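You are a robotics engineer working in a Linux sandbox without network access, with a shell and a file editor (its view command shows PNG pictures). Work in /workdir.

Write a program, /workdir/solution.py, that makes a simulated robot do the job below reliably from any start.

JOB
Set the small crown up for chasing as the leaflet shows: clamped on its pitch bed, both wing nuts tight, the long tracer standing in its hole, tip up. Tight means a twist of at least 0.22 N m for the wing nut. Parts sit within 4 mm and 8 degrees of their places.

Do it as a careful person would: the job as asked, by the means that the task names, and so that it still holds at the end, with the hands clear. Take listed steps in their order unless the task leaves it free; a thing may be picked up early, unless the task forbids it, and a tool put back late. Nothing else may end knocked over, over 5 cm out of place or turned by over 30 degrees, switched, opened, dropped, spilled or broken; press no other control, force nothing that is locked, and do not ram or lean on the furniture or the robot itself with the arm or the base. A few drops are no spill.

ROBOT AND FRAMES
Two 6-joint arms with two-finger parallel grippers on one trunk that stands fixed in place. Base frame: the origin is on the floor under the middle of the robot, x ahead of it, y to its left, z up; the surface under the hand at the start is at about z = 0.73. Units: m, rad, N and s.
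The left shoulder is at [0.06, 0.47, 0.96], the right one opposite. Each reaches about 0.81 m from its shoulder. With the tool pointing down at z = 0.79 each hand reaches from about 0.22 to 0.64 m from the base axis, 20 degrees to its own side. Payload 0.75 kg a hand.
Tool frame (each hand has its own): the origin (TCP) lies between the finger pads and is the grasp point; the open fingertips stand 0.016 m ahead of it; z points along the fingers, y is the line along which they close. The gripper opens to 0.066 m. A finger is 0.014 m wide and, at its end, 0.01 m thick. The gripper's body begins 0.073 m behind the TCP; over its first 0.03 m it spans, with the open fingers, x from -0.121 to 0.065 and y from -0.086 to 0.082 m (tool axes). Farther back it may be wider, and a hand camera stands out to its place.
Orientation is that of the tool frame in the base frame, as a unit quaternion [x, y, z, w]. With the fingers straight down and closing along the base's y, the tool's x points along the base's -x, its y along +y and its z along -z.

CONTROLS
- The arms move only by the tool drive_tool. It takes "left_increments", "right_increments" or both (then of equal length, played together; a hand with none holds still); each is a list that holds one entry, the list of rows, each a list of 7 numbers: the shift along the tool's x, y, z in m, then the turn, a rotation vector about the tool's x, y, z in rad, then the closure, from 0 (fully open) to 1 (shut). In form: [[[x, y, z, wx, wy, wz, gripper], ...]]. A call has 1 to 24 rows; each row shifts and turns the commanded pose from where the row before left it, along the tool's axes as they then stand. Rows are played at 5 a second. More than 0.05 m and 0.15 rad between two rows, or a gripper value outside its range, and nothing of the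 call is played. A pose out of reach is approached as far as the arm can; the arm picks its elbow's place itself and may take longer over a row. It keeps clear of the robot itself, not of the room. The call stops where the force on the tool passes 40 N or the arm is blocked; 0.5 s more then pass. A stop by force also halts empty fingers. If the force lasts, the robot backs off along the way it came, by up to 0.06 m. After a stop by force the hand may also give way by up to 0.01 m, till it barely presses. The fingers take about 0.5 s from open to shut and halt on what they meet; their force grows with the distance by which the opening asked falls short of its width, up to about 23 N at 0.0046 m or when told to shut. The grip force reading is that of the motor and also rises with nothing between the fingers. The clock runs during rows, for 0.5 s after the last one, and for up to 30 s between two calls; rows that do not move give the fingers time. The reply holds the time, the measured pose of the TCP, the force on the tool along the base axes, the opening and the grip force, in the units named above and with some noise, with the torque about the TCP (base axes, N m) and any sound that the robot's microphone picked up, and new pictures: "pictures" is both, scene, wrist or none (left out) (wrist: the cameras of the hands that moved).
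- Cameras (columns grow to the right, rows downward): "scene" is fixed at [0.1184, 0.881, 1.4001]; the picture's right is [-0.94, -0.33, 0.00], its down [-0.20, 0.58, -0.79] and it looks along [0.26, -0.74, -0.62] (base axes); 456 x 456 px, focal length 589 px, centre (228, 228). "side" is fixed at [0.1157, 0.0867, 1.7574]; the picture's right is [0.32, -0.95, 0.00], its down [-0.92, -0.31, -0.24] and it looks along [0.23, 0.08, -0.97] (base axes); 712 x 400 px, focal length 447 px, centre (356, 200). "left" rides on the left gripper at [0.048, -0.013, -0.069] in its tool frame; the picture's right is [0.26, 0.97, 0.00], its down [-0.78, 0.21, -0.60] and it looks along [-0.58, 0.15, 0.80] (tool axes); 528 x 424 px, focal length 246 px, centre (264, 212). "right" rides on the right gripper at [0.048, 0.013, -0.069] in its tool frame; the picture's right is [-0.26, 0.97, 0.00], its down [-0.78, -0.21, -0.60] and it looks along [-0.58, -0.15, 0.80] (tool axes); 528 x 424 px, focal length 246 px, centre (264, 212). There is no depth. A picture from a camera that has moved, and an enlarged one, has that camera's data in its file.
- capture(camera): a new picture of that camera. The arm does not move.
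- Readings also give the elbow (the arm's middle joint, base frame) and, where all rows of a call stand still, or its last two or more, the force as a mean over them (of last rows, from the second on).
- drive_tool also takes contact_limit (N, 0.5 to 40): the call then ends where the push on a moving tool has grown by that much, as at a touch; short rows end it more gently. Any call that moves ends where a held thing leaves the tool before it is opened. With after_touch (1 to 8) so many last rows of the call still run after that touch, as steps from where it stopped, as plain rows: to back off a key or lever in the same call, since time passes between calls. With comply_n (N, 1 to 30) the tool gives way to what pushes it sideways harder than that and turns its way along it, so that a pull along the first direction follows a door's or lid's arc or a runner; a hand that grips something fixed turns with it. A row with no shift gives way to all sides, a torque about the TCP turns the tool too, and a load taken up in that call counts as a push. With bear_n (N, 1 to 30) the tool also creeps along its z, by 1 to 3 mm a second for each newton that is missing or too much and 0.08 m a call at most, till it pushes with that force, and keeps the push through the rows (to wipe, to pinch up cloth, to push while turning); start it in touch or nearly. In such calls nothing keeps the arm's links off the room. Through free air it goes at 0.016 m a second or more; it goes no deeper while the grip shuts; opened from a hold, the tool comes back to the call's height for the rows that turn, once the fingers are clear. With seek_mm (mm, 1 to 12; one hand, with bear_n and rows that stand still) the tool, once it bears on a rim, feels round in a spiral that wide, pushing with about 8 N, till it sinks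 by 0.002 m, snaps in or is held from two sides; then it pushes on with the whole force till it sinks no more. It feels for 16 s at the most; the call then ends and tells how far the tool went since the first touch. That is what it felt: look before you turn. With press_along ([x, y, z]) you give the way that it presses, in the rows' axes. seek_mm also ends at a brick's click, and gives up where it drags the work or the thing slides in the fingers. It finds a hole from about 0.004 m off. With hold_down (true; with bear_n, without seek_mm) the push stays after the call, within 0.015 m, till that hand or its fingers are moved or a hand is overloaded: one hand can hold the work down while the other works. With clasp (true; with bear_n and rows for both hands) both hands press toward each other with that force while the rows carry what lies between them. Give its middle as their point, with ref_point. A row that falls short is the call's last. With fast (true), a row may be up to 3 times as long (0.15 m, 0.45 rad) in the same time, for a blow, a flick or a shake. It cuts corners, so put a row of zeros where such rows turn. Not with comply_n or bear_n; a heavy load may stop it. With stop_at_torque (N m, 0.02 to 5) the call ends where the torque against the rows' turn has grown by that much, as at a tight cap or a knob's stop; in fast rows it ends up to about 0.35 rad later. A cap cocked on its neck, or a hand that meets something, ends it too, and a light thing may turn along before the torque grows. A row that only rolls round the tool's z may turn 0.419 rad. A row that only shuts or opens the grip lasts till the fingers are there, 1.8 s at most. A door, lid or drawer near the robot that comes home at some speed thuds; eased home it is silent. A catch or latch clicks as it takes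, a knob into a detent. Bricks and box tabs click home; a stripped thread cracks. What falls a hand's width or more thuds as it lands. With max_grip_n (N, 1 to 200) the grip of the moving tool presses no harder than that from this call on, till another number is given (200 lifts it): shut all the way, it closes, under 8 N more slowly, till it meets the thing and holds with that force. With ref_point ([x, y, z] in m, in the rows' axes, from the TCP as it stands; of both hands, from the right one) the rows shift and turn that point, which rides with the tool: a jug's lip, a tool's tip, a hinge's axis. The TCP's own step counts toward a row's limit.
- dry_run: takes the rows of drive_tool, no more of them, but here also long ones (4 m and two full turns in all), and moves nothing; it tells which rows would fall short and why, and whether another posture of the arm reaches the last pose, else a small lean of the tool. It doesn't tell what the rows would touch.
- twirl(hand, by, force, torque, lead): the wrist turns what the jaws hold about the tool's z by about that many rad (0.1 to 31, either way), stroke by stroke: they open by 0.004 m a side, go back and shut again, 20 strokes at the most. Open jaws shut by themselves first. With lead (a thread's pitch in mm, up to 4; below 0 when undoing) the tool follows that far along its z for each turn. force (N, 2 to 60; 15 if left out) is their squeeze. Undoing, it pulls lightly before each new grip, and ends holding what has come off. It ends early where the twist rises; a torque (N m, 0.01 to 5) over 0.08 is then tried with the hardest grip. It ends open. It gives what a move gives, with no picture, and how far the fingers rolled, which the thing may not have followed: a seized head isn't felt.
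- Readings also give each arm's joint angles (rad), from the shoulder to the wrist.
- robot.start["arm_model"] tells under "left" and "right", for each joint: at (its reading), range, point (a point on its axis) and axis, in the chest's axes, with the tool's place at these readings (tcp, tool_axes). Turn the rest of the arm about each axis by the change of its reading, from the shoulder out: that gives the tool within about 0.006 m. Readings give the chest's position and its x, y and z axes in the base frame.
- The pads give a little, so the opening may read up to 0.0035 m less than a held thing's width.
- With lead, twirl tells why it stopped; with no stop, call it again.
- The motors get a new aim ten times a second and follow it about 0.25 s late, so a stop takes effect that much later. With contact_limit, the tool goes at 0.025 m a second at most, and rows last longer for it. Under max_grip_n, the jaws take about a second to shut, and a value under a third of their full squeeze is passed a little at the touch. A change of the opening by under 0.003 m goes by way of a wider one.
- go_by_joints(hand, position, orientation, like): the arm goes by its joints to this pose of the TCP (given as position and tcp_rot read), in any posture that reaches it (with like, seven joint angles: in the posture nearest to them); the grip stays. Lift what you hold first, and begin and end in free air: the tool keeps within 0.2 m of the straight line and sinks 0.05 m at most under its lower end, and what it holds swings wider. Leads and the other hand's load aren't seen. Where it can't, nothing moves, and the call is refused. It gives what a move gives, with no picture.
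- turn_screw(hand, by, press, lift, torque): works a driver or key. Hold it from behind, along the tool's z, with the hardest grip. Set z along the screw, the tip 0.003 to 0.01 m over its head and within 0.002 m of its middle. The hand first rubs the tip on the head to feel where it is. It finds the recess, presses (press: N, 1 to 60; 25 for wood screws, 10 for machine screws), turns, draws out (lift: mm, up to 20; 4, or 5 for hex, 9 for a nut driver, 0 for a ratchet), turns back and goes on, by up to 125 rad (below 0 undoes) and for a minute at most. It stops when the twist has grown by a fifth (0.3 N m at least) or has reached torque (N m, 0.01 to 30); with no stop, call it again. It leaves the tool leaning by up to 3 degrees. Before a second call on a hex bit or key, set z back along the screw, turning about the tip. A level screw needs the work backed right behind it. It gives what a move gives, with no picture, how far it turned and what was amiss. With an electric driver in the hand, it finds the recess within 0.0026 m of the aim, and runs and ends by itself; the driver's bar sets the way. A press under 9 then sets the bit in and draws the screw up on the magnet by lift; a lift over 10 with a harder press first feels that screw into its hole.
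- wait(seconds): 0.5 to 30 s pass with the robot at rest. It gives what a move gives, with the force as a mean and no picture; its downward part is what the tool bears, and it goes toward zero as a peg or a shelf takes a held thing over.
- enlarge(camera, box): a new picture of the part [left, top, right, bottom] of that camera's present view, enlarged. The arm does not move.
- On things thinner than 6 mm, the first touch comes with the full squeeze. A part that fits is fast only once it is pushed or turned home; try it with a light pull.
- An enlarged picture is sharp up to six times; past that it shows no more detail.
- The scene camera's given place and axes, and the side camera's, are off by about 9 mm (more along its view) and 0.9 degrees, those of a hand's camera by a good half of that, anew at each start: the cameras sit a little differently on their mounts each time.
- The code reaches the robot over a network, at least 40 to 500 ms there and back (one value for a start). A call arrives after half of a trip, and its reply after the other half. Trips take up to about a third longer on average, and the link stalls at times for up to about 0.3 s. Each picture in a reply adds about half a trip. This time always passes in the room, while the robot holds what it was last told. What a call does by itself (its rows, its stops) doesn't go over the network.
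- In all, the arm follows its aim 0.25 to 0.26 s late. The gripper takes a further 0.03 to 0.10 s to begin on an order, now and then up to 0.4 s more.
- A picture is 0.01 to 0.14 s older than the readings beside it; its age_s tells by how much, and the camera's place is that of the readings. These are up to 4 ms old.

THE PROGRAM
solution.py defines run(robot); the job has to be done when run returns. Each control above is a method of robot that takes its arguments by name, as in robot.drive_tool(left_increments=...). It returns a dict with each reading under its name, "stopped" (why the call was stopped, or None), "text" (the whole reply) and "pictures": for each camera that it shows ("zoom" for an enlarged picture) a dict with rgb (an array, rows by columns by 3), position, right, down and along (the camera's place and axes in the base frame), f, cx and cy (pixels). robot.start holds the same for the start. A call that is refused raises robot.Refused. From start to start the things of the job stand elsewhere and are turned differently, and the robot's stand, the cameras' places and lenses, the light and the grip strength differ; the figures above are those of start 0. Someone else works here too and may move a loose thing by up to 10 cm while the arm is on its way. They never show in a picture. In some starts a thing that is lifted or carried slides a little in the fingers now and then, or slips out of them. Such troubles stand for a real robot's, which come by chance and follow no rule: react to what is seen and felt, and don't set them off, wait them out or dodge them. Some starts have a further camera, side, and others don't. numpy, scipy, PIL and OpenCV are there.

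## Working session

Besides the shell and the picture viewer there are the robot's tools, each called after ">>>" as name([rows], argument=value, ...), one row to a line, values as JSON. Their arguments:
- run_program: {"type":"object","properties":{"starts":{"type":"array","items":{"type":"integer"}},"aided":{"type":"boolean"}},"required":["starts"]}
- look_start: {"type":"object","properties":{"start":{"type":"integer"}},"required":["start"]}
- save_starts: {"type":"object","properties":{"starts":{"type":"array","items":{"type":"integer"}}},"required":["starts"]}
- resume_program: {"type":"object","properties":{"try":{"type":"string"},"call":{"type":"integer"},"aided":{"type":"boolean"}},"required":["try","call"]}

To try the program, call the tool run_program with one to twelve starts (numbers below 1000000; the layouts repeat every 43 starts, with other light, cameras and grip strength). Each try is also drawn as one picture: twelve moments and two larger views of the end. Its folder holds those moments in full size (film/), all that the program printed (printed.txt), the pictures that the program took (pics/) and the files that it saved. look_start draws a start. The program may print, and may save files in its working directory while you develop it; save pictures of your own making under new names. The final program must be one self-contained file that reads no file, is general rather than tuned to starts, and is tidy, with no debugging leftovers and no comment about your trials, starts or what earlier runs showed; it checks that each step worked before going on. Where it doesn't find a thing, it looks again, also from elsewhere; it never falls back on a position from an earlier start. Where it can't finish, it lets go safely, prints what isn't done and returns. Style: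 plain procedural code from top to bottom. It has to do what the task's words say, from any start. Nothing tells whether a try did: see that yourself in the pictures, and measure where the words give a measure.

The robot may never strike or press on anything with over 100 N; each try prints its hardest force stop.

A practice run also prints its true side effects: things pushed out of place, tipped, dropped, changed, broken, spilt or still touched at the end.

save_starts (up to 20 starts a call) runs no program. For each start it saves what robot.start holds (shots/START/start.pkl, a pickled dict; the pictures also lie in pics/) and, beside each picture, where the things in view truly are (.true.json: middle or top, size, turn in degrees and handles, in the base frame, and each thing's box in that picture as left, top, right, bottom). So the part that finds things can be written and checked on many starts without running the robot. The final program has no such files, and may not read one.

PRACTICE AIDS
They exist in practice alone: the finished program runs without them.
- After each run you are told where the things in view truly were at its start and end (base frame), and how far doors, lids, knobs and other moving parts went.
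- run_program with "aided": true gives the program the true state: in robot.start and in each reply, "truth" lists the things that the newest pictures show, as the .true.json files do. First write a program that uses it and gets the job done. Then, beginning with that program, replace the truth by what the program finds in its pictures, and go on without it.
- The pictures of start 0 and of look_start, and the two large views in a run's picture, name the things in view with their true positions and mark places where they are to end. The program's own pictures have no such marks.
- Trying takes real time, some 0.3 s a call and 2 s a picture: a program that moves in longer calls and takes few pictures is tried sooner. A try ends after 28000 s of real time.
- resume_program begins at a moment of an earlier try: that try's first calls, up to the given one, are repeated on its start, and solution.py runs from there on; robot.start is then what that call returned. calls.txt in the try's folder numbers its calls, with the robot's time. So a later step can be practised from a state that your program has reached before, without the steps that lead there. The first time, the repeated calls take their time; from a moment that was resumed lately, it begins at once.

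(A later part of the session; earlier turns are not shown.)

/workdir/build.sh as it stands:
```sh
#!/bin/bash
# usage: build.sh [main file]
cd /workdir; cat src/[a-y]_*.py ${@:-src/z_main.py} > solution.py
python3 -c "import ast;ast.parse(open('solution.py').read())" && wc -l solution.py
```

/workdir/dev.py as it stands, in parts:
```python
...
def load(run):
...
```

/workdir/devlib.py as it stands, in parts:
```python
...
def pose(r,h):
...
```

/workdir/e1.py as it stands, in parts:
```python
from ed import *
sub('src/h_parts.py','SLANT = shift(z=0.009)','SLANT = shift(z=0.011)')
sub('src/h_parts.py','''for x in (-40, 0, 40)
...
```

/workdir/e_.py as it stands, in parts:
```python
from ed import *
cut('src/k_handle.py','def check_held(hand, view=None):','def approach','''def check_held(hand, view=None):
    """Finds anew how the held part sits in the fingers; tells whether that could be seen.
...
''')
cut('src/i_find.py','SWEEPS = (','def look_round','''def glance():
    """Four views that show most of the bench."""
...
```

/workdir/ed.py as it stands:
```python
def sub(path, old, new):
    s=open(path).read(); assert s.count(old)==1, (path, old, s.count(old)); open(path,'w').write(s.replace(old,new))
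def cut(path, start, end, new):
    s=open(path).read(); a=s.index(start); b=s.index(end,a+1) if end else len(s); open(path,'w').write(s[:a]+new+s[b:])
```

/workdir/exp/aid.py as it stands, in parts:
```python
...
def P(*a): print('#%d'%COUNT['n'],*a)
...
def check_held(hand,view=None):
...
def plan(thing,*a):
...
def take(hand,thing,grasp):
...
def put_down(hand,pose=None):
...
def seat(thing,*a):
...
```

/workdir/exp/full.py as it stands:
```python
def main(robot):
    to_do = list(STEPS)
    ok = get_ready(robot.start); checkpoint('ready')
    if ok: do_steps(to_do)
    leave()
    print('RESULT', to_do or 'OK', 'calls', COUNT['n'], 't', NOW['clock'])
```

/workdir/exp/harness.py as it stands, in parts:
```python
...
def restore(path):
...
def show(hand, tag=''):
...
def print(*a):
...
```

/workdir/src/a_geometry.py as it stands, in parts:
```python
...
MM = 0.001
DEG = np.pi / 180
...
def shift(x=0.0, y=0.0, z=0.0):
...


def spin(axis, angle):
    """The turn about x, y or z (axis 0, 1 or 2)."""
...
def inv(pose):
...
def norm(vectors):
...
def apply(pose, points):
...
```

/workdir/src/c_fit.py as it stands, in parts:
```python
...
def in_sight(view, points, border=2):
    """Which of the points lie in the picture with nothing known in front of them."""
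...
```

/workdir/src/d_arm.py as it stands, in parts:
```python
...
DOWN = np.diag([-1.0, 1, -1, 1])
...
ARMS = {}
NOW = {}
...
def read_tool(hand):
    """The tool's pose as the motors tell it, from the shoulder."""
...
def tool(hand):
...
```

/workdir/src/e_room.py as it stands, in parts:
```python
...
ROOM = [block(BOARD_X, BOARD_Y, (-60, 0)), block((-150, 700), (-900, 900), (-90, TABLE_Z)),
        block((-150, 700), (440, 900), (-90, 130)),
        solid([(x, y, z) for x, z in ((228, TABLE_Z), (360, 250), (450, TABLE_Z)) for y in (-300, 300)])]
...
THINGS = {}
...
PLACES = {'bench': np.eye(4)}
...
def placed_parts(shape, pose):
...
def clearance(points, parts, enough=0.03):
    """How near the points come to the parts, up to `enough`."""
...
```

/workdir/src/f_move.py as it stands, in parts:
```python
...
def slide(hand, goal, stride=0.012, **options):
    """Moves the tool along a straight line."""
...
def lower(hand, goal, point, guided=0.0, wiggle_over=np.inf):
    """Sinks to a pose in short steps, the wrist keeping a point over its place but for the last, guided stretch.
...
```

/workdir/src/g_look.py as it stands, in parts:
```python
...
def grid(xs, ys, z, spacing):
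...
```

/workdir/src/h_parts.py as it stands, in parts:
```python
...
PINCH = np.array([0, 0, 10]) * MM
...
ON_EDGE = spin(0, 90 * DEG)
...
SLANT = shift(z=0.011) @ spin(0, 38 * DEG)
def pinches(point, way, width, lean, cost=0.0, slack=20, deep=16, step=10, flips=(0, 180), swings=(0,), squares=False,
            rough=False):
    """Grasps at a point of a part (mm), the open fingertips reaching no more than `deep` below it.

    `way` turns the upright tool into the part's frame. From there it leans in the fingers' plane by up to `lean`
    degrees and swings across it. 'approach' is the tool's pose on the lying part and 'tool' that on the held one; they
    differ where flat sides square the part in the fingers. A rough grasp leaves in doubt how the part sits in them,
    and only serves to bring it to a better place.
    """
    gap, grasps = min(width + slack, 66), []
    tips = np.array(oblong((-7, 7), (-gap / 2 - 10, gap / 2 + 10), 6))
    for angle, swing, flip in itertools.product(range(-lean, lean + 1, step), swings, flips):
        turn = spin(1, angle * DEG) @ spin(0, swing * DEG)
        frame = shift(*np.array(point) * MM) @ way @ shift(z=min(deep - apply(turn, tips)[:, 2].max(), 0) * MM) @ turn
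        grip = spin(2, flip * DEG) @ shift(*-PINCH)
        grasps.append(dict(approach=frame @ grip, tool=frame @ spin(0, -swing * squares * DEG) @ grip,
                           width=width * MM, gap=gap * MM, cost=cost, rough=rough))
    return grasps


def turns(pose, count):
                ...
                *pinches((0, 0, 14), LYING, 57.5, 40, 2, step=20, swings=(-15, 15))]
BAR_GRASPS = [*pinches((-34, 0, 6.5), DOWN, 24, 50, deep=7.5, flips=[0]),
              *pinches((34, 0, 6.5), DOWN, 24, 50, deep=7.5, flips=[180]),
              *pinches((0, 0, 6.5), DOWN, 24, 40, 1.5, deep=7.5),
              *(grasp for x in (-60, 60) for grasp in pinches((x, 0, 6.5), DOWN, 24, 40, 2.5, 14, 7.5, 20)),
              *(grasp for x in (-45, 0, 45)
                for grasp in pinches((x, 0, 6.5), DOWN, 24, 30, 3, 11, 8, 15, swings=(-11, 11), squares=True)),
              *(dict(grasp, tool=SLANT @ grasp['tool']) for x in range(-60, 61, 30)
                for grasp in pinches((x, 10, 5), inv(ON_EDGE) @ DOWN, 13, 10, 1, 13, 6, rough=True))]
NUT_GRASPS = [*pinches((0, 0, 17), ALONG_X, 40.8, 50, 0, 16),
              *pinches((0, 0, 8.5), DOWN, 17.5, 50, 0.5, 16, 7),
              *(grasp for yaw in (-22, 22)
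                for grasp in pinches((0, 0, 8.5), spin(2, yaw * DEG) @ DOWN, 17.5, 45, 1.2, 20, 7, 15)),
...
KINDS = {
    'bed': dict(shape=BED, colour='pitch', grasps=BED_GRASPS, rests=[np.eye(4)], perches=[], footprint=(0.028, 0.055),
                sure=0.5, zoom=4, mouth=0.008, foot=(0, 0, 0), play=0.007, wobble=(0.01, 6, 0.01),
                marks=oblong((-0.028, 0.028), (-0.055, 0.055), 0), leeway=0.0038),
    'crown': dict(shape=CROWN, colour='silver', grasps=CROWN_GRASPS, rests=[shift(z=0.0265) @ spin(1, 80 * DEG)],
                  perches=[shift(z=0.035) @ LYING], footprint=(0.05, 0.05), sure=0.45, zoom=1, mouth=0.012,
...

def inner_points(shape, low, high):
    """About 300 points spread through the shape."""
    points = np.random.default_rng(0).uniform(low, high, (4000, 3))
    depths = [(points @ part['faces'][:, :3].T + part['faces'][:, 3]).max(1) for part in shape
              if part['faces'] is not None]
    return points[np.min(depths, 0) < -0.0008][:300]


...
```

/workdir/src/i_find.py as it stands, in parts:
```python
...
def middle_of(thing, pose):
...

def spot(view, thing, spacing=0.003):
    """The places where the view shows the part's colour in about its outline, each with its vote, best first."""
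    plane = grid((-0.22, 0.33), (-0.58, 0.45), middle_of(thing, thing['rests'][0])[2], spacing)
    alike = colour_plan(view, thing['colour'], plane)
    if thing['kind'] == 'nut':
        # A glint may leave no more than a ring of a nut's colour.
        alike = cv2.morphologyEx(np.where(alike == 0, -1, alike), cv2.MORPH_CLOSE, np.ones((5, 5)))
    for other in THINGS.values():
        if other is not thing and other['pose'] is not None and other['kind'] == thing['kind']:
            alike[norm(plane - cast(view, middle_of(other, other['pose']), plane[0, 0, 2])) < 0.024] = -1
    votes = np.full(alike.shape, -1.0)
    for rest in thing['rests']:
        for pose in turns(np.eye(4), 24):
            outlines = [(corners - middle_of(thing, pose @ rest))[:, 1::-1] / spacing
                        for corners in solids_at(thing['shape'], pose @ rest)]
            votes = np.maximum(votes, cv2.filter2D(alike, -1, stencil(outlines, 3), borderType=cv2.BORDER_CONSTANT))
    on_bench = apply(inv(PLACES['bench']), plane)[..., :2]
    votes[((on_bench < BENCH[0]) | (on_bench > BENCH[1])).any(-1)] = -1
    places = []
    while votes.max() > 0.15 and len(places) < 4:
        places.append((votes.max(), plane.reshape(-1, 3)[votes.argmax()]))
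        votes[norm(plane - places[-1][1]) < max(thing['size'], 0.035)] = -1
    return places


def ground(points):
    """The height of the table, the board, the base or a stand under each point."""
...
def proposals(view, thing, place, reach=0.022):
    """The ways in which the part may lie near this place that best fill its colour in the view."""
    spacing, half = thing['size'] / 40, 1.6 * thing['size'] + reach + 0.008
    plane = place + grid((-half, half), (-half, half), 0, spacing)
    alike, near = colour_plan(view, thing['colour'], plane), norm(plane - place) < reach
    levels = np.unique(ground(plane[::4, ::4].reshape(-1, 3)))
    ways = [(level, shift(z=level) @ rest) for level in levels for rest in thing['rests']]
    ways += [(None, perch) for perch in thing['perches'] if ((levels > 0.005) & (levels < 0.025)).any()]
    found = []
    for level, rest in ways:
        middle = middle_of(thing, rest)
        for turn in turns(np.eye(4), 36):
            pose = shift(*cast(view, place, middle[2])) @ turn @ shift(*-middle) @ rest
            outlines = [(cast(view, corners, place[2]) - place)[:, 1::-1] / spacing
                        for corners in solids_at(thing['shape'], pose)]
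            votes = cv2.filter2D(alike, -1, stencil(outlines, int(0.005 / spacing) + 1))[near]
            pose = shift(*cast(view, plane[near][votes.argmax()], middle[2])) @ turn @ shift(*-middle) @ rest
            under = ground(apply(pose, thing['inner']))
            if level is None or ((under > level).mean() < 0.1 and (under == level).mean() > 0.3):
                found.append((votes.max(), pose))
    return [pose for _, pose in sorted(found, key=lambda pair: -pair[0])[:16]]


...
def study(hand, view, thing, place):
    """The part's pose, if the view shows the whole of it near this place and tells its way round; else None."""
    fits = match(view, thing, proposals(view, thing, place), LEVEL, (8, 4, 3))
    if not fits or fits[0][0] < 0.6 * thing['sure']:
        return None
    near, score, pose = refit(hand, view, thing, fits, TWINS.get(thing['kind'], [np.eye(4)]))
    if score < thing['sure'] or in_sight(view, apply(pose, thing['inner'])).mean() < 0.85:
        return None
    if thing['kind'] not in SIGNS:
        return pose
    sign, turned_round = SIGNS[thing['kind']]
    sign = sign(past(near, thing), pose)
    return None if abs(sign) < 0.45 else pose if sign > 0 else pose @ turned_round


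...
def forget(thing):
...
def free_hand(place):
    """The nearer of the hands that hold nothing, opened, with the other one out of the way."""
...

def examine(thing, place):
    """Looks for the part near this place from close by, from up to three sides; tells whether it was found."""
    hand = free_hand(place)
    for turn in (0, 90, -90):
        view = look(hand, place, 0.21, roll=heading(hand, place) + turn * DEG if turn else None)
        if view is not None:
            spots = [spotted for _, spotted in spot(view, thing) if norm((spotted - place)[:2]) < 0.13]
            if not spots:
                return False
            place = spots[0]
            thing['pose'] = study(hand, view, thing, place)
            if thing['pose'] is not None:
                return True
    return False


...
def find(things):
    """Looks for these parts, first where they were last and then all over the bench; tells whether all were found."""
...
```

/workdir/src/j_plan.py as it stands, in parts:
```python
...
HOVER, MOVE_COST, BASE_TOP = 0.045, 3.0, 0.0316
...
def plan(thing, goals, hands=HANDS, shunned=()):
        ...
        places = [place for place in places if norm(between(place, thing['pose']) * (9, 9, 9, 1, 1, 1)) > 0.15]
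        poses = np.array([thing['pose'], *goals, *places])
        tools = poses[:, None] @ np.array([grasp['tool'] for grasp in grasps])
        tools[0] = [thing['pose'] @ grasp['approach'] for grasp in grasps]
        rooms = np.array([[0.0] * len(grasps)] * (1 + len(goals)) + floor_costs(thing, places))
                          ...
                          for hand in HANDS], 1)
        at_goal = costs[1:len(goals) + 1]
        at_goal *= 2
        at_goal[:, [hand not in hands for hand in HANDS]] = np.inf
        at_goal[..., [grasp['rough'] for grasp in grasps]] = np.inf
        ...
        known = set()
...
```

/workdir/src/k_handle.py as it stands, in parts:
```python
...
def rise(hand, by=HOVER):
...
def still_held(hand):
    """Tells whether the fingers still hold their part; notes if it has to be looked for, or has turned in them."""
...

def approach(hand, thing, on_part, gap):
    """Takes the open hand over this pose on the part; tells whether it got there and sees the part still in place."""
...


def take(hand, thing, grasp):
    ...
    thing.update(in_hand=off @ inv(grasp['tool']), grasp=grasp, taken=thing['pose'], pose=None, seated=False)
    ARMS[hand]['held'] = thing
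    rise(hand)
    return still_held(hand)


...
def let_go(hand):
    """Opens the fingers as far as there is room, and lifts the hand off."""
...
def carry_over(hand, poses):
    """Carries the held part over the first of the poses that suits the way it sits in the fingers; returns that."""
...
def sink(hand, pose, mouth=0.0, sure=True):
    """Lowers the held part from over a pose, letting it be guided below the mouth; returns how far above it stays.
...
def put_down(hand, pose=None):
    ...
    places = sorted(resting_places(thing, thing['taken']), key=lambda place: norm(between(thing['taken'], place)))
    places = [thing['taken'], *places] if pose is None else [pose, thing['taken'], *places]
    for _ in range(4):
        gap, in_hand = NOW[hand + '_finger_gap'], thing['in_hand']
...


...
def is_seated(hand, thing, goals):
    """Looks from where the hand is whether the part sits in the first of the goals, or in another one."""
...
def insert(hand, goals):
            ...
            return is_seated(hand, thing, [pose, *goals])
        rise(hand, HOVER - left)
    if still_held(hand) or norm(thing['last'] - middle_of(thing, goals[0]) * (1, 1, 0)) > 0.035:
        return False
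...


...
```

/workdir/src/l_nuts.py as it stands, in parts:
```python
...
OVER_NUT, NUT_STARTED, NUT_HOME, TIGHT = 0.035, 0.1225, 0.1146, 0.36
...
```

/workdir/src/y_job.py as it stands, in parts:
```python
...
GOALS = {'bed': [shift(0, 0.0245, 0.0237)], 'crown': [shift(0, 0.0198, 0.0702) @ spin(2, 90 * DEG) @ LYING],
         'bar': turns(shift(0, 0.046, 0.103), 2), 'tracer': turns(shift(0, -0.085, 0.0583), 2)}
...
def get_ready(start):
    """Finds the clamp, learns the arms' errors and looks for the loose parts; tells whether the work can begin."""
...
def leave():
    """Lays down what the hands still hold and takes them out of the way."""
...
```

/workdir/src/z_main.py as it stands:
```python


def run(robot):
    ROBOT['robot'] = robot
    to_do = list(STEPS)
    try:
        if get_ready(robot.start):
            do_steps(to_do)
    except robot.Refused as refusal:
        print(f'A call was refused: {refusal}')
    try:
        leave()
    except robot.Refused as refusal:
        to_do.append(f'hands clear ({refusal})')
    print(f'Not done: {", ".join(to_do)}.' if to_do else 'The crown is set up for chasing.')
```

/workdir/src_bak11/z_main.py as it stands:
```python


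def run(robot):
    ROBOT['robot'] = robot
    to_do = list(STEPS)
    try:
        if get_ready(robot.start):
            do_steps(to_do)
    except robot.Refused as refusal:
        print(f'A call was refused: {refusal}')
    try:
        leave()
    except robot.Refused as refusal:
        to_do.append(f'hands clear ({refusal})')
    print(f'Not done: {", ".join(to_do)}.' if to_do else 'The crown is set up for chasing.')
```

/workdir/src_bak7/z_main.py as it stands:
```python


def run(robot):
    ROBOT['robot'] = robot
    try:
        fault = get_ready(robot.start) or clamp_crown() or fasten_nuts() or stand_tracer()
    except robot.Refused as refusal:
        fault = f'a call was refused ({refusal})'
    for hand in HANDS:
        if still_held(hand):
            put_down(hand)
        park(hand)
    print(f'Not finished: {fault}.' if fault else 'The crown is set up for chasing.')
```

```bash
cd /workdir; rm -rf src_bak12; cp -r src src_bak12; python3 - <<'E'
from ed import *
h='src/h_parts.py'
sub(h,"width=width * MM, gap=gap * MM, cost=cost, rough=rough))","width=width * MM, gap=gap * MM, cost=cost, rough=rough, blind=False))")
cut(h,"BAR_GRASPS = [","NUT_GRASPS = [",'''BAR_GRASPS = [*pinches((-34, 0, 6.5), DOWN, 24, 50, deep=7.5, flips=[0]),
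              *pinches((34, 0, 6.5), DOWN, 24, 50, deep=7.5, flips=[180])]
# Held in these ways, the bar does not show the camera well how it sits lengthwise.
BAR_GRASPS += [dict(grasp, blind=True) for grasp in (
    *pinches((0, 0, 6.5), DOWN, 24, 40, 1.5, deep=7.5),
    *(grasp for x in (-60, 60) for grasp in pinches((x, 0, 6.5), DOWN, 24, 40, 2.5, 14, 7.5, 20)),
    *(grasp for x in (-45, 0, 45)
      for grasp in pinches((x, 0, 6.5), DOWN, 24, 30, 3, 11, 8, 15, swings=(-11, 11), squares=True)))]
BAR_GRASPS += [dict(grasp, tool=SLANT @ grasp['tool']) for x in range(-60, 61, 30)
               for grasp in pinches((x, 10, 5), inv(ON_EDGE) @ DOWN, 13, 10, 1, 13, 6, rough=True)]
''')
sub(h,'''

def inner_points(''','''# The heights of the tops of the work on which these parts may come to lie when they slip: the crown's and the bar's.
LEDGES, OVER_BENCH = {'bar': 0.1, 'nut': 0.1147}, 0.08


def inner_points(''')
j='src/j_plan.py'
sub(j,"        at_goal *= 2\n","        at_goal[:] = 2 * at_goal + [2 * MOVE_COST * grasp['blind'] for grasp in grasps]\n")
i='src/i_find.py'
sub(i,'''def spot(view, thing, spacing=0.003):
    """The places where the view shows the part's colour in about its outline, each with its vote, best first."""
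    plane = grid((-0.22, 0.33), (-0.58, 0.45), middle_of(thing, thing['rests'][0])[2], spacing)''','''def spot(view, thing, level=0.0, spacing=0.003):
    """The places where the view shows the part's colour in about its outline, each with its vote, best first."""
    plane = grid((-0.22, 0.33), (-0.58, 0.45), level + middle_of(thing, thing['rests'][0])[2], spacing)''')
sub(i,'''    levels = np.unique(ground(plane[::4, ::4].reshape(-1, 3)))
''','''    on_work = place[2] > OVER_BENCH
    levels = np.unique(LEDGES[thing['kind']] if on_work else ground(plane[::4, ::4].reshape(-1, 3)))
''')
sub(i,"if level is None or ((under > level)","if on_work or level is None or ((under > level)")
sub(i,'''    if score < thing['sure'] or in_sight(view, apply(pose, thing['inner'])).mean() < 0.85:
        return None
''','''    inner = apply(pose, thing['inner'])
    if (score < thing['sure'] or in_sight(view, inner).mean() < 0.85
            or clearance(inner, placed_parts(ROOM, PLACES['bench'])) < -0.015):
        return None
''')
sub(i,'''    hand = free_hand(place)
    for turn in (0, 90, -90):''','''    hand, level = free_hand(place), LEDGES.get(thing['kind'], 0.0) * (place[2] > OVER_BENCH)
    for turn in (0, 90, -90):''')
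sub(i,"for _, spotted in spot(view, thing) if norm","for _, spotted in spot(view, thing, level) if norm")
sub(i,'''                    examine(thing, place)
    return all(''','''                    examine(thing, place)
            if thing['pose'] is None and thing['taken'] is not None and thing['kind'] in LEDGES:
                examine(thing, np.array([0, 0.04, LEDGES[thing['kind']]]))
    return all(''')
k='src/k_handle.py'
sub(k,'''def approach(hand''','''def lift(hand, by=HOVER):
    """Lifts the held part, but sets it back and lets go where it sticks; tells whether it is still in the hand."""
    start, thing = tool(hand), ARMS[hand]['held']
    rise(hand, by)
    short = start[2, 3] + by - tool(hand)[2, 3]
    if still_held(hand) and (short > 0.022 or (short > 0.009 and NOW[hand + '_force'][2] < -13)):
        lower(hand, start, PINCH, guided=by)
        let_go(hand)
        forget(thing)
    return ARMS[hand]['held'] is not None


def approach(hand''')
sub(k,'''    ARMS[hand]['held'] = thing
    rise(hand)
    return still_held(hand)
''','''    ARMS[hand]['held'] = thing
    return lift(hand)
''')
sub(k,'''        rise(hand, HOVER - left)
    if still_held(hand) or norm(thing['last'] - middle_of(thing, goals[0]) * (1, 1, 0)) > 0.035:''','''        lift(hand, HOVER - left)
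    if still_held(hand) or norm((thing['last'] - middle_of(thing, goals[0]))[:2]) > 0.035:''')
sub(k,'''    places = [thing['taken'], *places] if pose is None else [pose, thing['taken'], *places]
''','''    places = [place for place in (pose, thing['taken'], *places) if place is not None and place[2, 3] < OVER_BENCH]
''')
E
grep -n "def let_go" -A12 src/k_handle.py | head -3; ls exp; cat exp/res*.py 2>/dev/null | head -30
```

```text
135:def let_go(hand):
136-    """Opens the fingers as far as there is room, and lifts the hand off."""
137-    thing, gap = ARMS[hand]['held'], ARMS[hand]['held']['grasp']['gap']
aid.py
drag.py
e1.py
e10.py
e11.py
e12.py
e13.py
e14.py
e15.py
e16.py
e17.py
e2.py
e20.py
e21.py
e3.py
e4.py
e40.py
e5.py
e6.py
e7.py
e8.py
e9.py
edge.py
full.py
harness.py
part1.py
r80.py
```

```bash
cd /workdir; python3 - <<'E'
from ed import *
sub('src/k_handle.py',"        lower(hand, start, PINCH, guided=by)\n","        slide(hand, shift(z=0.002) @ start, 0.008, rest=1)\n")
E
cat exp/r80.py; grep CK runs/051_start165/dev.txt; sed -n 160,178p runs/051_start165/calls.txt | cut -c1-80
```

```text
def main(robot):
    restore('042_start80/ck_crown.pkl'); NOW.update(robot.start)
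    for t in THINGS.values(): t.update(KINDS[t['kind']])
    print('RESULT', seat(THINGS['bar'], GOALS['bar']))
CK ready call 63
CK bed call 94
CK crown call 127
#168  put_down BACK
CK bar call 370
160 303.7 s drive_tool
161 304.6 s drive_tool
162 305.6 s drive_tool
163 308.6 s drive_tool
164 309.6 s drive_tool
165 310.5 s drive_tool
166 310.8 s capture
167 314.4 s drive_tool
168 315.8 s drive_tool
169 318.2 s go_by_joints
170 319.9 s drive_tool
171 320.2 s capture
172 323.5 s drive_tool
173 324.4 s go_by_joints
174 328.0 s drive_tool
175 330.6 s drive_tool
176 330.8 s capture
177 335.5 s drive_tool
178 337.9 s drive_tool
```

```bash
cd /workdir; cat > exp/r165.py <<'E'
def main(robot):
    restore('051_start165/ck_crown.pkl'); NOW.update(robot.start)
    for t in THINGS.values(): t.update(KINDS[t['kind']])
    bar=THINGS['bar']; arm=ARMS['right']; arm.update(aim=read_tool('right'),adrift=True)
    L,V=pickle.load(open('/workdir/runs/051_start165/log.pkl','rb'))
    if NOW['clock']>320:
        bar.update(taken=bar['pose'],pose=None,last=np.array([.033,-.097,.015])); arm['grip']=0.0
    else:
        v=[v for v in V if v['n']==166][-1]
        bar.update(taken=bar['pose'],pose=None,in_hand=v['held'][1],grasp=bar['grasps'][35]); arm.update(held=bar,grip=1.0,errors=v['errors'])
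        check_held('right'); show('right'); print('lift',lift('right',.0305)); show('right')
        if still_held('right'): put_down('right')
        else: print(is_seated('right',bar,GOALS['bar']))
    print('RESULT', seat(bar, GOALS['bar'])); leave()
E
./build.sh exp/harness.py exp/aid.py exp/r165.py
```

```text
2144 solution.py
```

>>> resume_program(try="051_start165", call=175, aided=true)

```text
start 165: the program ran to its end; ended at 1036 s after 226 calls; force stops 0; side effects: none; picture: runs/052_start165/film.png
truly, at the start (base frame, m): pitch bed middle [0.453, 0.276, 0.76], turned 61.0 degrees; small pitch-filled crown middle [0.327, 0.247, 0.78], turned 0.0 degrees; clamp bar middle [0.469, -0.178, 0.758], turned 79.0 degrees; long tracer middle [0.5, -0.283, 0.764], turned -90.0 degrees; wing nut middle [0.493, -0.367, 0.756], turned -112.0 degrees; wing nut middle [0.502, 0.019, 0.756], turned 156.0 degrees; chasing clamp middle [0.367, 0.002, 0.807], turned -90.0 degrees; grey work board middle [0.402, 0.002, 0.747], turned -90.0 degrees; leaflet middle [0.724, 0.003, 0.863], turned -89.0 degrees
truly, at the end (base frame, m): pitch bed middle [0.367, 0.027, 0.784], turned -90.0 degrees; small pitch-filled crown middle [0.367, 0.021, 0.815], turned 0.0 degrees; clamp bar middle [0.483, -0.23, 0.758], turned -96.0 degrees; long tracer middle [0.5, -0.283, 0.764], turned -90.0 degrees; wing nut middle [0.493, -0.367, 0.756], turned -112.0 degrees; wing nut middle [0.502, 0.019, 0.756], turned 156.0 degrees; blue name plate middle [0.367, 0.505, 0.766], turned -90.0 degrees; red name plate middle [0.415, 0.505, 0.766], turned -90.0 degrees; yellow name plate middle [0.463, 0.505, 0.766], turned -90.0 degrees; plate block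 middle [0.415, 0.505, 0.74], turned -90.0 degrees; divider middle [0.615, 0.478, 0.768], turned -90.0 degrees; blue checked cloth middle [0.454, 0.681, 0.747]; divider middle [0.615, 0.522, 0.768], turned -90.0 degrees; slotted block middle [0.615, 0.5, 0.74], turned -90.0 degrees
RESULT None
```

>>> resume_program(try="051_start165", call=166, aided=true)

```text
start 165: the program ran to its end; ended at 308 s after 0 calls; force stops 0; side effects: none; picture: runs/053_start165/film.png
truly, at the start (base frame, m): pitch bed middle [0.453, 0.276, 0.76], turned 61.0 degrees; small pitch-filled crown middle [0.327, 0.247, 0.78], turned 0.0 degrees; clamp bar middle [0.469, -0.178, 0.758], turned 79.0 degrees; long tracer middle [0.5, -0.283, 0.764], turned -90.0 degrees; wing nut middle [0.493, -0.367, 0.756], turned -112.0 degrees; wing nut middle [0.502, 0.019, 0.756], turned 156.0 degrees; chasing clamp middle [0.367, 0.002, 0.807], turned -90.0 degrees; grey work board middle [0.402, 0.002, 0.747], turned -90.0 degrees; leaflet middle [0.724, 0.003, 0.863], turned -89.0 degrees
truly, at the end (base frame, m): pitch bed middle [0.367, 0.027, 0.784], turned -90.0 degrees; small pitch-filled crown middle [0.367, 0.021, 0.815], turned 0.0 degrees; clamp bar middle [0.483, -0.23, 0.758], turned -96.0 degrees; long tracer middle [0.5, -0.283, 0.764], turned -90.0 degrees; wing nut middle [0.493, -0.367, 0.756], turned -112.0 degrees; wing nut middle [0.502, 0.019, 0.756], turned 156.0 degrees; chasing clamp middle [0.367, 0.002, 0.807], turned -90.0 degrees; grey work board middle [0.402, 0.002, 0.747], turned -90.0 degrees; blue name plate middle [0.367, 0.505, 0.766], turned -90.0 degrees; red name plate middle [0.415, 0.505, 0.766], turned -90.0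 degrees; yellow name plate middle [0.463, 0.505, 0.766], turned -90.0 degrees; plate block middle [0.415, 0.505, 0.74], turned -90.0 degrees; leaflet middle [0.724, 0.003, 0.863], turned -89.0 degrees; divider middle [0.615, 0.478, 0.768], turned -90.0 degrees; blue checked cloth middle [0.454, 0.681, 0.747]; divider middle [0.615, 0.522, 0.768], turned -90.0 degrees
Traceback (most recent call last):
  File "solution.py", line 2032, in run
    main(robot)
    ~~~~^^^^^^^
  File "solution.py", line 2141, in main
    check_held('right'); show('right'); print('lift',lift('right',.0305)); show('right')
    ~~~~~~~~~~^^^^^^^^^
  File "solution.py", line 2073, in check_held
    tag('held '+t['name']); VIEWS[-1]['fit']=(t['kind'],LAST['pose'])
                                                        ~~~~^^^^^^^^
KeyError: 'pose'
```

```bash
cd /workdir; cut -c1-200 runs/052_start165/dev.txt | head -70
```

```text
#132  TRAVEL FAILED left [ 70.9 235.5 253.2] [-1.5 -1.3 14. ] [0.51 0.25 1.44 0.1  1.4  0.82] elbow: [0.0132, -0.4788, 1.2612]
left joints allow a turn about the tool's z of: [2.269, -3.665]
chest position: [-0.0001, 0.0001, 0.96]
chest axes: [[1.0, 0.0, 0.0], [0.0, 1.0, 0.0], [0.0, 0.0, 1.0]]
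#143  study bar s0.52 NONE [ 113. -229.    7.] T[ 116 -232   13] y-96.0 t149
#146  study bar s0.51 NONE [   5. -223.    7.] T[ 116 -232   13] y-96.0 t149
#149  study bar s0.39 NONE [ 116. -214.    7.] T[ 116 -232   13] y-96.0 t149
#153  study bar s0.56 NONE [  5. 278.   7.] T[ 116 -232   13] y-96.0 t149
#155  study bar s0.72 NONE [-88. 227.   7.] T[ 116 -232   13] y-96.0 t149
#158  study bar s0.22 NONE [  5. 227.   7.] T[ 116 -232   13] y-96.0 t149
#200  study bar s0.45 NONE [218. -70.   7.] T[ 116 -232   13] y-96.0 t149
#203  study bar s0.51 NONE [212. -55.   7.] T[ 116 -232   13] y-96.0 t149
#206  study bar s0.27 NONE [ 215. -106.    7.] T[ 116 -232   13] y-96.0 t149
#208  study bar s0.21 NONE [ -61. -364.    7.] T[ 116 -232   13] y-96.0 t149
#212  study bar s0.31 NONE [  23. -370.    7.] T[ 116 -232   13] y-96.0 t149
#215  study bar s0.12 NONE [  26. -364.    7.] T[ 116 -232   13] y-96.0 t149
#217  study bar s0.12 NONE [  29. -364.    7.] T[ 116 -232   13] y-96.0 t149
#220  study bar s0.37 NONE [  29. -373.    7.] T[ 116 -232   13] y-96.0 t149
#222  study bar s0.10 NONE [  26. -364.    7.] T[ 116 -232   13] y-96.0 t149
#260  study bar s0.57 NONE [   8. -223.    7.] T[ 116 -232   13] y-96.0 t149
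#263  study bar s0.79 NONE [ 116. -226.    7.] T[ 116 -232   13] y-96.0 t149
#267  study bar s0.42 NONE [ 104. -229.    7.] T[ 116 -232   13] y-96.0 t149
#270  study bar s0.36 NONE [ 269. -157.    7.] T[ 116 -232   13] y-96.0 t149
#272  study bar s0.31 NONE [ 269. -118.    7.] T[ 116 -232   13] y-96.0 t149
#275  study bar s0.21 NONE [ 218. -151.    7.] T[ 116 -232   13] y-96.0 t149
#278  study bar s0.31 NONE [266. -67.   7.] T[ 116 -232   13] y-96.0 t149
#326  study bar s0.51 NONE [ 134. -229.    7.] T[ 116 -232   13] y-96.0 t149
#329  study bar s0.60 NONE [ 119. -223.    7.] T[ 116 -232   13] y-96.0 t149
#332  study bar s0.41 NONE [ 113. -229.    7.] T[ 116 -232   13] y-96.0 t149
#335  study bar s0.52 NONE [ 110. -229.    7.] T[ 116 -232   13] y-96.0 t149
#339  study bar s0.54 NONE [   5. -223.    7.] T[ 116 -232   13] y-96.0 t149
#342  study bar s0.37 NONE [ 116. -223.    7.] T[ 116 -232   13] y-96.0 t149
#344  study bar s0.12 NONE [  26. -364.    7.] T[ 116 -232   13] y-96.0 t149
#347  study bar s0.36 NONE [  29. -373.    7.] T[ 116 -232   13] y-96.0 t149
#349  study bar s0.12 NONE [  29. -364.    7.] T[ 116 -232   13] y-96.0 t149
#352 SEAT bar FAILED t 1030.5
CK bar call 352
RESULT None
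```

```bash
cd /workdir; python3 - <<'E'
import glob,re,collections
out=collections.defaultdict(list); n=0
for f in sorted(glob.glob('runs/0[3-5]*/dev.txt')):
    L=open(f).read().split('\n'); n+=1
    for i,l in enumerate(L):
        m=re.search(r'LOST (\w+( nut)?)',l)
        if m:
            k=m[1]
            for l2 in L[i+1:i+14]:
                m2=re.search(r'study '+k+r' .* y(\S+) t(\S+)$',l2)
                if m2: out[k.split()[-1]].append(m2[2]); break
print(n)
for k,v in out.items(): print(k,len(v),v)
E
```

```text
93
bed 6 ['0', '0', '0', '0', '0', '0']
crown 6 ['90', '88', '90', '90', '90', '117']
tracer 3 ['90', '90', '90']
nut 7 ['0', '0', '0', '0', '0', '0', '0']
bar 6 ['0', '18', '0', '0', '8', '1']
```

```bash
cd /workdir; cat > exp/ledge.py <<'E'
def misplace(thing,pose,goals,mouth):
    for _ in range(5):
        find([thing]); move=plan(thing,goals); hand=move['hand']
        if not take(hand,thing,thing['grasps'][move['grasp']]): continue
        check_held(hand)
        if not move['last']: put_down(hand,move['pose']); continue
        p=carry_over(hand,[pose(move['pose'])])
        if p is None: put_down(hand); continue
        sink(hand,p,mouth); let_go(hand); forget(thing); thing['last']=np.array([.03,-.2,.015]); P('MISPLACED'); return
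def main(robot):
    get_ready(robot.start)
    for n in ('bed','crown'): seat(THINGS[n],GOALS[n])
    bar=THINGS['bar']
    misplace(bar,lambda g: shift(-.068,.046)@spin(2,-13*DEG)@shift(.068,-.046)@g,GOALS['bar'],.021)
    print('RESULT', seat(bar, GOALS['bar']))
    nut=THINGS['nut']
    misplace(nut,lambda g:g,turns(shift(.02,.046,.1147),24),0)
    THINGS['other nut']['seated']=True
    print('RESULT', seat(nut, turns(shift(.068,.046, NUT_STARTED), 24))); leave()
E
./build.sh exp/harness.py exp/aid.py exp/ledge.py
```

```text
2149 solution.py
```

>>> run_program(starts=[140,141], aided=true)

```text
start 140: the program ran to its end; ended at 671 s after 399 calls; force stops 0; side effects: none; picture: runs/054_start140/film.png
truly, at the start (base frame, m): pitch bed middle [0.542, 0.361, 0.76], turned -153.0 degrees; small pitch-filled crown middle [0.377, 0.297, 0.78], turned 0.0 degrees; clamp bar middle [0.437, -0.138, 0.761], turned -90.0 degrees; long tracer middle [0.55, -0.233, 0.764], turned -90.0 degrees; wing nut middle [0.394, -0.248, 0.756], turned 141.0 degrees; wing nut middle [0.343, -0.302, 0.756], turned -54.0 degrees; chasing clamp middle [0.417, 0.052, 0.807], turned -90.0 degrees; grey work board middle [0.452, 0.052, 0.747], turned -90.0 degrees
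truly, at the end (base frame, m): pitch bed middle [0.418, 0.076, 0.784], turned -90.0 degrees; small pitch-filled crown middle [0.418, 0.07, 0.815], turned 1.0 degrees; clamp bar middle [0.418, 0.097, 0.852], turned -90.0 degrees; long tracer middle [0.55, -0.233, 0.764], turned -90.0 degrees; wing nut middle [0.485, 0.098, 0.878], turned 180.0 degrees; wing nut middle [0.343, -0.302, 0.756], turned -54.0 degrees; blue name plate middle [0.417, 0.555, 0.766], turned -90.0 degrees; red name plate middle [0.465, 0.555, 0.766], turned -90.0 degrees; yellow name plate middle [0.513, 0.555, 0.766], turned -90.0 degrees; plate block middle [0.465, 0.555, 0.74], turned -90.0 degrees
RESULT left
RESULT left

start 141: the program ran to its end; ended at 774 s after 416 calls; force stops 0; side effects: none; picture: runs/054_start141/film.png
truly, at the start (base frame, m): pitch bed middle [0.512, 0.273, 0.76], turned 14.0 degrees; small pitch-filled crown middle [0.377, 0.297, 0.78], turned 0.0 degrees; clamp bar middle [0.401, -0.187, 0.752], turned -90.0 degrees; long tracer middle [0.55, -0.233, 0.764], turned -90.0 degrees; wing nut middle [0.293, -0.135, 0.756], turned 100.0 degrees; wing nut middle [0.624, -0.131, 0.756], turned -7.0 degrees; chasing clamp middle [0.417, 0.052, 0.807], turned -90.0 degrees; grey work board middle [0.452, 0.052, 0.747], turned -90.0 degrees
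truly, at the end (base frame, m): pitch bed middle [0.418, 0.076, 0.784], turned -90.0 degrees; small pitch-filled crown middle [0.417, 0.07, 0.815], turned 0.0 degrees; clamp bar middle [0.417, 0.097, 0.852], turned 90.0 degrees; long tracer middle [0.55, -0.233, 0.764], turned -90.0 degrees; wing nut middle [0.293, -0.135, 0.756], turned 100.0 degrees; wing nut middle [0.485, 0.098, 0.878], turned 0.0 degrees; blue name plate middle [0.417, 0.555, 0.766], turned -90.0 degrees; red name plate middle [0.465, 0.555, 0.766], turned -90.0 degrees; yellow name plate middle [0.513, 0.555, 0.766], turned -90.0 degrees; plate block middle [0.465, 0.555, 0.74], turned -90.0 degrees
RESULT left
RESULT left
```

```bash
cd /workdir; for s in 140 141; do grep -A16 MISPLACED runs/054_start$s/dev.txt | grep -vE "sight|lower" | cut -c1-150; done
```

```text
#196 MISPLACED
#199  study bar s0.01 NONE [  23. -301.    7.] T[ -1  30 106] y77.0 t1
#202  study bar s0.51 NONE [  68. -373.    7.] T[ -1  30 106] y77.0 t1
#205  study bar s0.14 NONE [ 128. -364.    7.] T[ -1  30 106] y77.0 t1
#218  study bar s0.37 NONE [  62. -253.    7.] T[ -1  30 106] y77.0 t1
#220  study bar s0.31 NONE [ 107. -346.    7.] T[ -1  30 106] y77.0 t1
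#223  study bar s0.17 NONE [  86. -367.    7.] T[ -1  30 106] y77.0 t1
#225  study bar s0.04 NONE [ 80. -73.   7.] T[ -1  30 106] y77.0 t1
#230  study bar s0.16 NONE [209.  50.   7.] T[ -1  30 106] y77.0 t1
#232  study bar s0.18 NONE [215.  68.   7.] T[ -1  30 106] y77.0 t1
#235  study bar s0.44 NONE [215.   5.   7.] T[ -1  30 106] y77.0 t1
#238  study bar s0.79 [-2.6 29.1 97.3] [ -1.   -1.5 166.9] T[-1.5 -1.  -4.3] y77.0 t1
#238 plan bar ('left', 'g16 w24 l2>0', '[  0.  46. 103.] [0. 0. 0.]', True, 3.0) 0.0s
#240  confirm bar True s0.84 moved [3.5 1.5 0.3] [-0.4 -1.1  0. ] T[ 1.9  0.5 -4. ] y77.0 t1
#252   held True s0.74 moved [ 2.3 -0.6 -3.8] [0.3 0.5 0.1] gap 0.0229 at [ -3.1  32.1 142.6] [ -0.9  -1.3 166.7] T[-0.  0. -0.] y77.0 t2
--
#343 MISPLACED
#362  study nut s0.67 [ 20.5  43.8 114. ] [-0.2  0.  -0.1] T[ 0.5 -0.2 -1. ] y180.0 t0
#362 plan nut ('left', 'g12 w40 l10>10', '[ 68.   46.  122.5] [0. 0. 0.]', True, 3.4) 0.0s
#365  confirm nut True s0.64 moved [-0.5  0.6  0.6] [ 0.4 -0.6  0.1] T[-0.1  0.3 -0.5] y180.0 t0
#378   held True s0.70 moved [-0.8 -0.9 -1.4] [ 0.8 -0.1 -0.4] gap 0.0394 at [ 19.3  45.5 156.4] [ 0.6 -0.3  0.3] T[-0.7  1.4  0.4] y-180.0 t0
#381   held True s0.68 moved [-0.1 -0.   0.1] [-0.1 -0.   0. ] gap 0.0394 at [ 67.7  47.9 165.5] [-0.   0.3 -0. ] T[-0.2  0.9  0.5] y180.0 t1
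#394   held True s0.68 moved [-0.3 -0.3 -0. ] [ 0.8 -0.6  0.3] gap 0.0394 at [ 68.5  47.2 123.1] [ 0.5 -0.2 -0.1] T[0.5 1.1 1. ] y180.0 t0
#398  confirm nut True s0.60 moved [0.  0.  0.7] [ -0.7  -0.3 179.8] T[-0.1  0.   1.1] y180.0 t0
#398 SEAT nut left t 666.0
CK nut call 398
RESULT left
#234 MISPLACED
#238  study bar s0.23 NONE [  77. -130.    7.] T[ -1  30 107] y-103.0 t3
#240  study bar s0.40 NONE [  62. -253.    7.] T[ -1  30 107] y-103.0 t3
#243  study bar s0.69 NONE [  65. -130.    7.] T[ -1  30 107] y-103.0 t3
#256  study bar s0.43 NONE [  62. -256.    7.] T[ -1  30 107] y-103.0 t3
#258  study bar s0.17 NONE [  50. -343.    7.] T[ -1  30 107] y-103.0 t3
#261  study bar s0.27 NONE [  32. -364.    7.] T[ -1  30 107] y-103.0 t3
#264  study bar s0.25 NONE [215. 182.   7.] T[ -1  30 107] y-103.0 t3
#269  study bar s0.35 NONE [ 251. -109.    7.] T[ -1  30 107] y-103.0 t3
#272  study bar s0.22 NONE [212. -82.   7.] T[ -1  30 107] y-103.0 t3
#275  study bar s0.76 [-1.6 29.3 99.4] [  0.3  -2.1 167.5] T[-0.5 -0.7 -3.2] y-103.0 t3
#275 plan bar ('left', 'g16 w24 l2>0', '[  0.  46. 103.] [0. 0. 0.]', True, 3.0) 0.0s
#278  confirm bar True s0.79 moved [ 0.9  2.  -0.2] [ 1.9 -1.  -0.9] T[ 0.3  1.1 -3.4] y-103.0 t3
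#291   held True s0.71 moved [ 1.3 -1.3 -3.1] [3.1 1.8 0. ] gap 0.0228 at [ -3.2  31.8 145.5] [  0.7  -3.6 166.3] T[ 0.1 -0.2 -0.1] y-104.0 t4
#294   held True s0.71 moved [-0.2  0.2  0.1] [-0.2 -0.1 -0.1] gap 0.0228 at [  0.2  46.1 150.8] [-0.1  0.2  0.3] T[0.3 2.1 0.2] y90.0 t1
--
#359 MISPLACED
#377  study nut s0.73 [ 19.6  45.3 114.2] [   0.3    0.2 -134.7] T[ 0.5  0.3 -0.9] y45.0 t0
#377 plan nut ('left', 'g8 w40 l10>10', '[ 68.   46.  122.5] [  0.   0. 180.]', True, 3.2) 0.0s
#380  confirm nut True s0.67 moved [-0.1 -0.2  0.1] [-0.3  0.2 -0.1] T[ 0.5  0.2 -0.8] y45.0 t0
#393   held True s0.67 moved [ 0.4 -0.6 -0.4] [0.8 0.4 0.4] gap 0.0396 at [ 17.2  46.4 154.8] [  -0.6   -1.  -135.6] T[ 0.4  0.5 -1.2] y45.0 t1
#396   held True s0.71 moved [ 0.1  0.1 -0.3] [-1.5 -0.8 -0.8] gap 0.0396 at [ 68.8  47.4 165.8] [   0.7    1.  -178.7] T[-0.4  0.5 -0.3] y1.0 t0
#411   held True s0.71 moved [ 0.3 -0.1 -0.2] [-0.1 -0.1  0.6] gap 0.0396 at [ 67.7  46.6 122.5] [  0.4  -0.  179.4] T[-0.3  0.7  0.4] y0.0 t0
#415  confirm nut True s0.65 moved [ 0.5 -0.2 -0.2] [-0.8  0.1 -0.3] T[ 0.6 -0.   0.3] y0.0 t0
#415 SEAT nut left t 767.8
CK nut call 415
RESULT left
```

```bash
cd /workdir; ./build.sh exp/harness.py exp/aid.py exp/full.py
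```

```text
2136 solution.py
```

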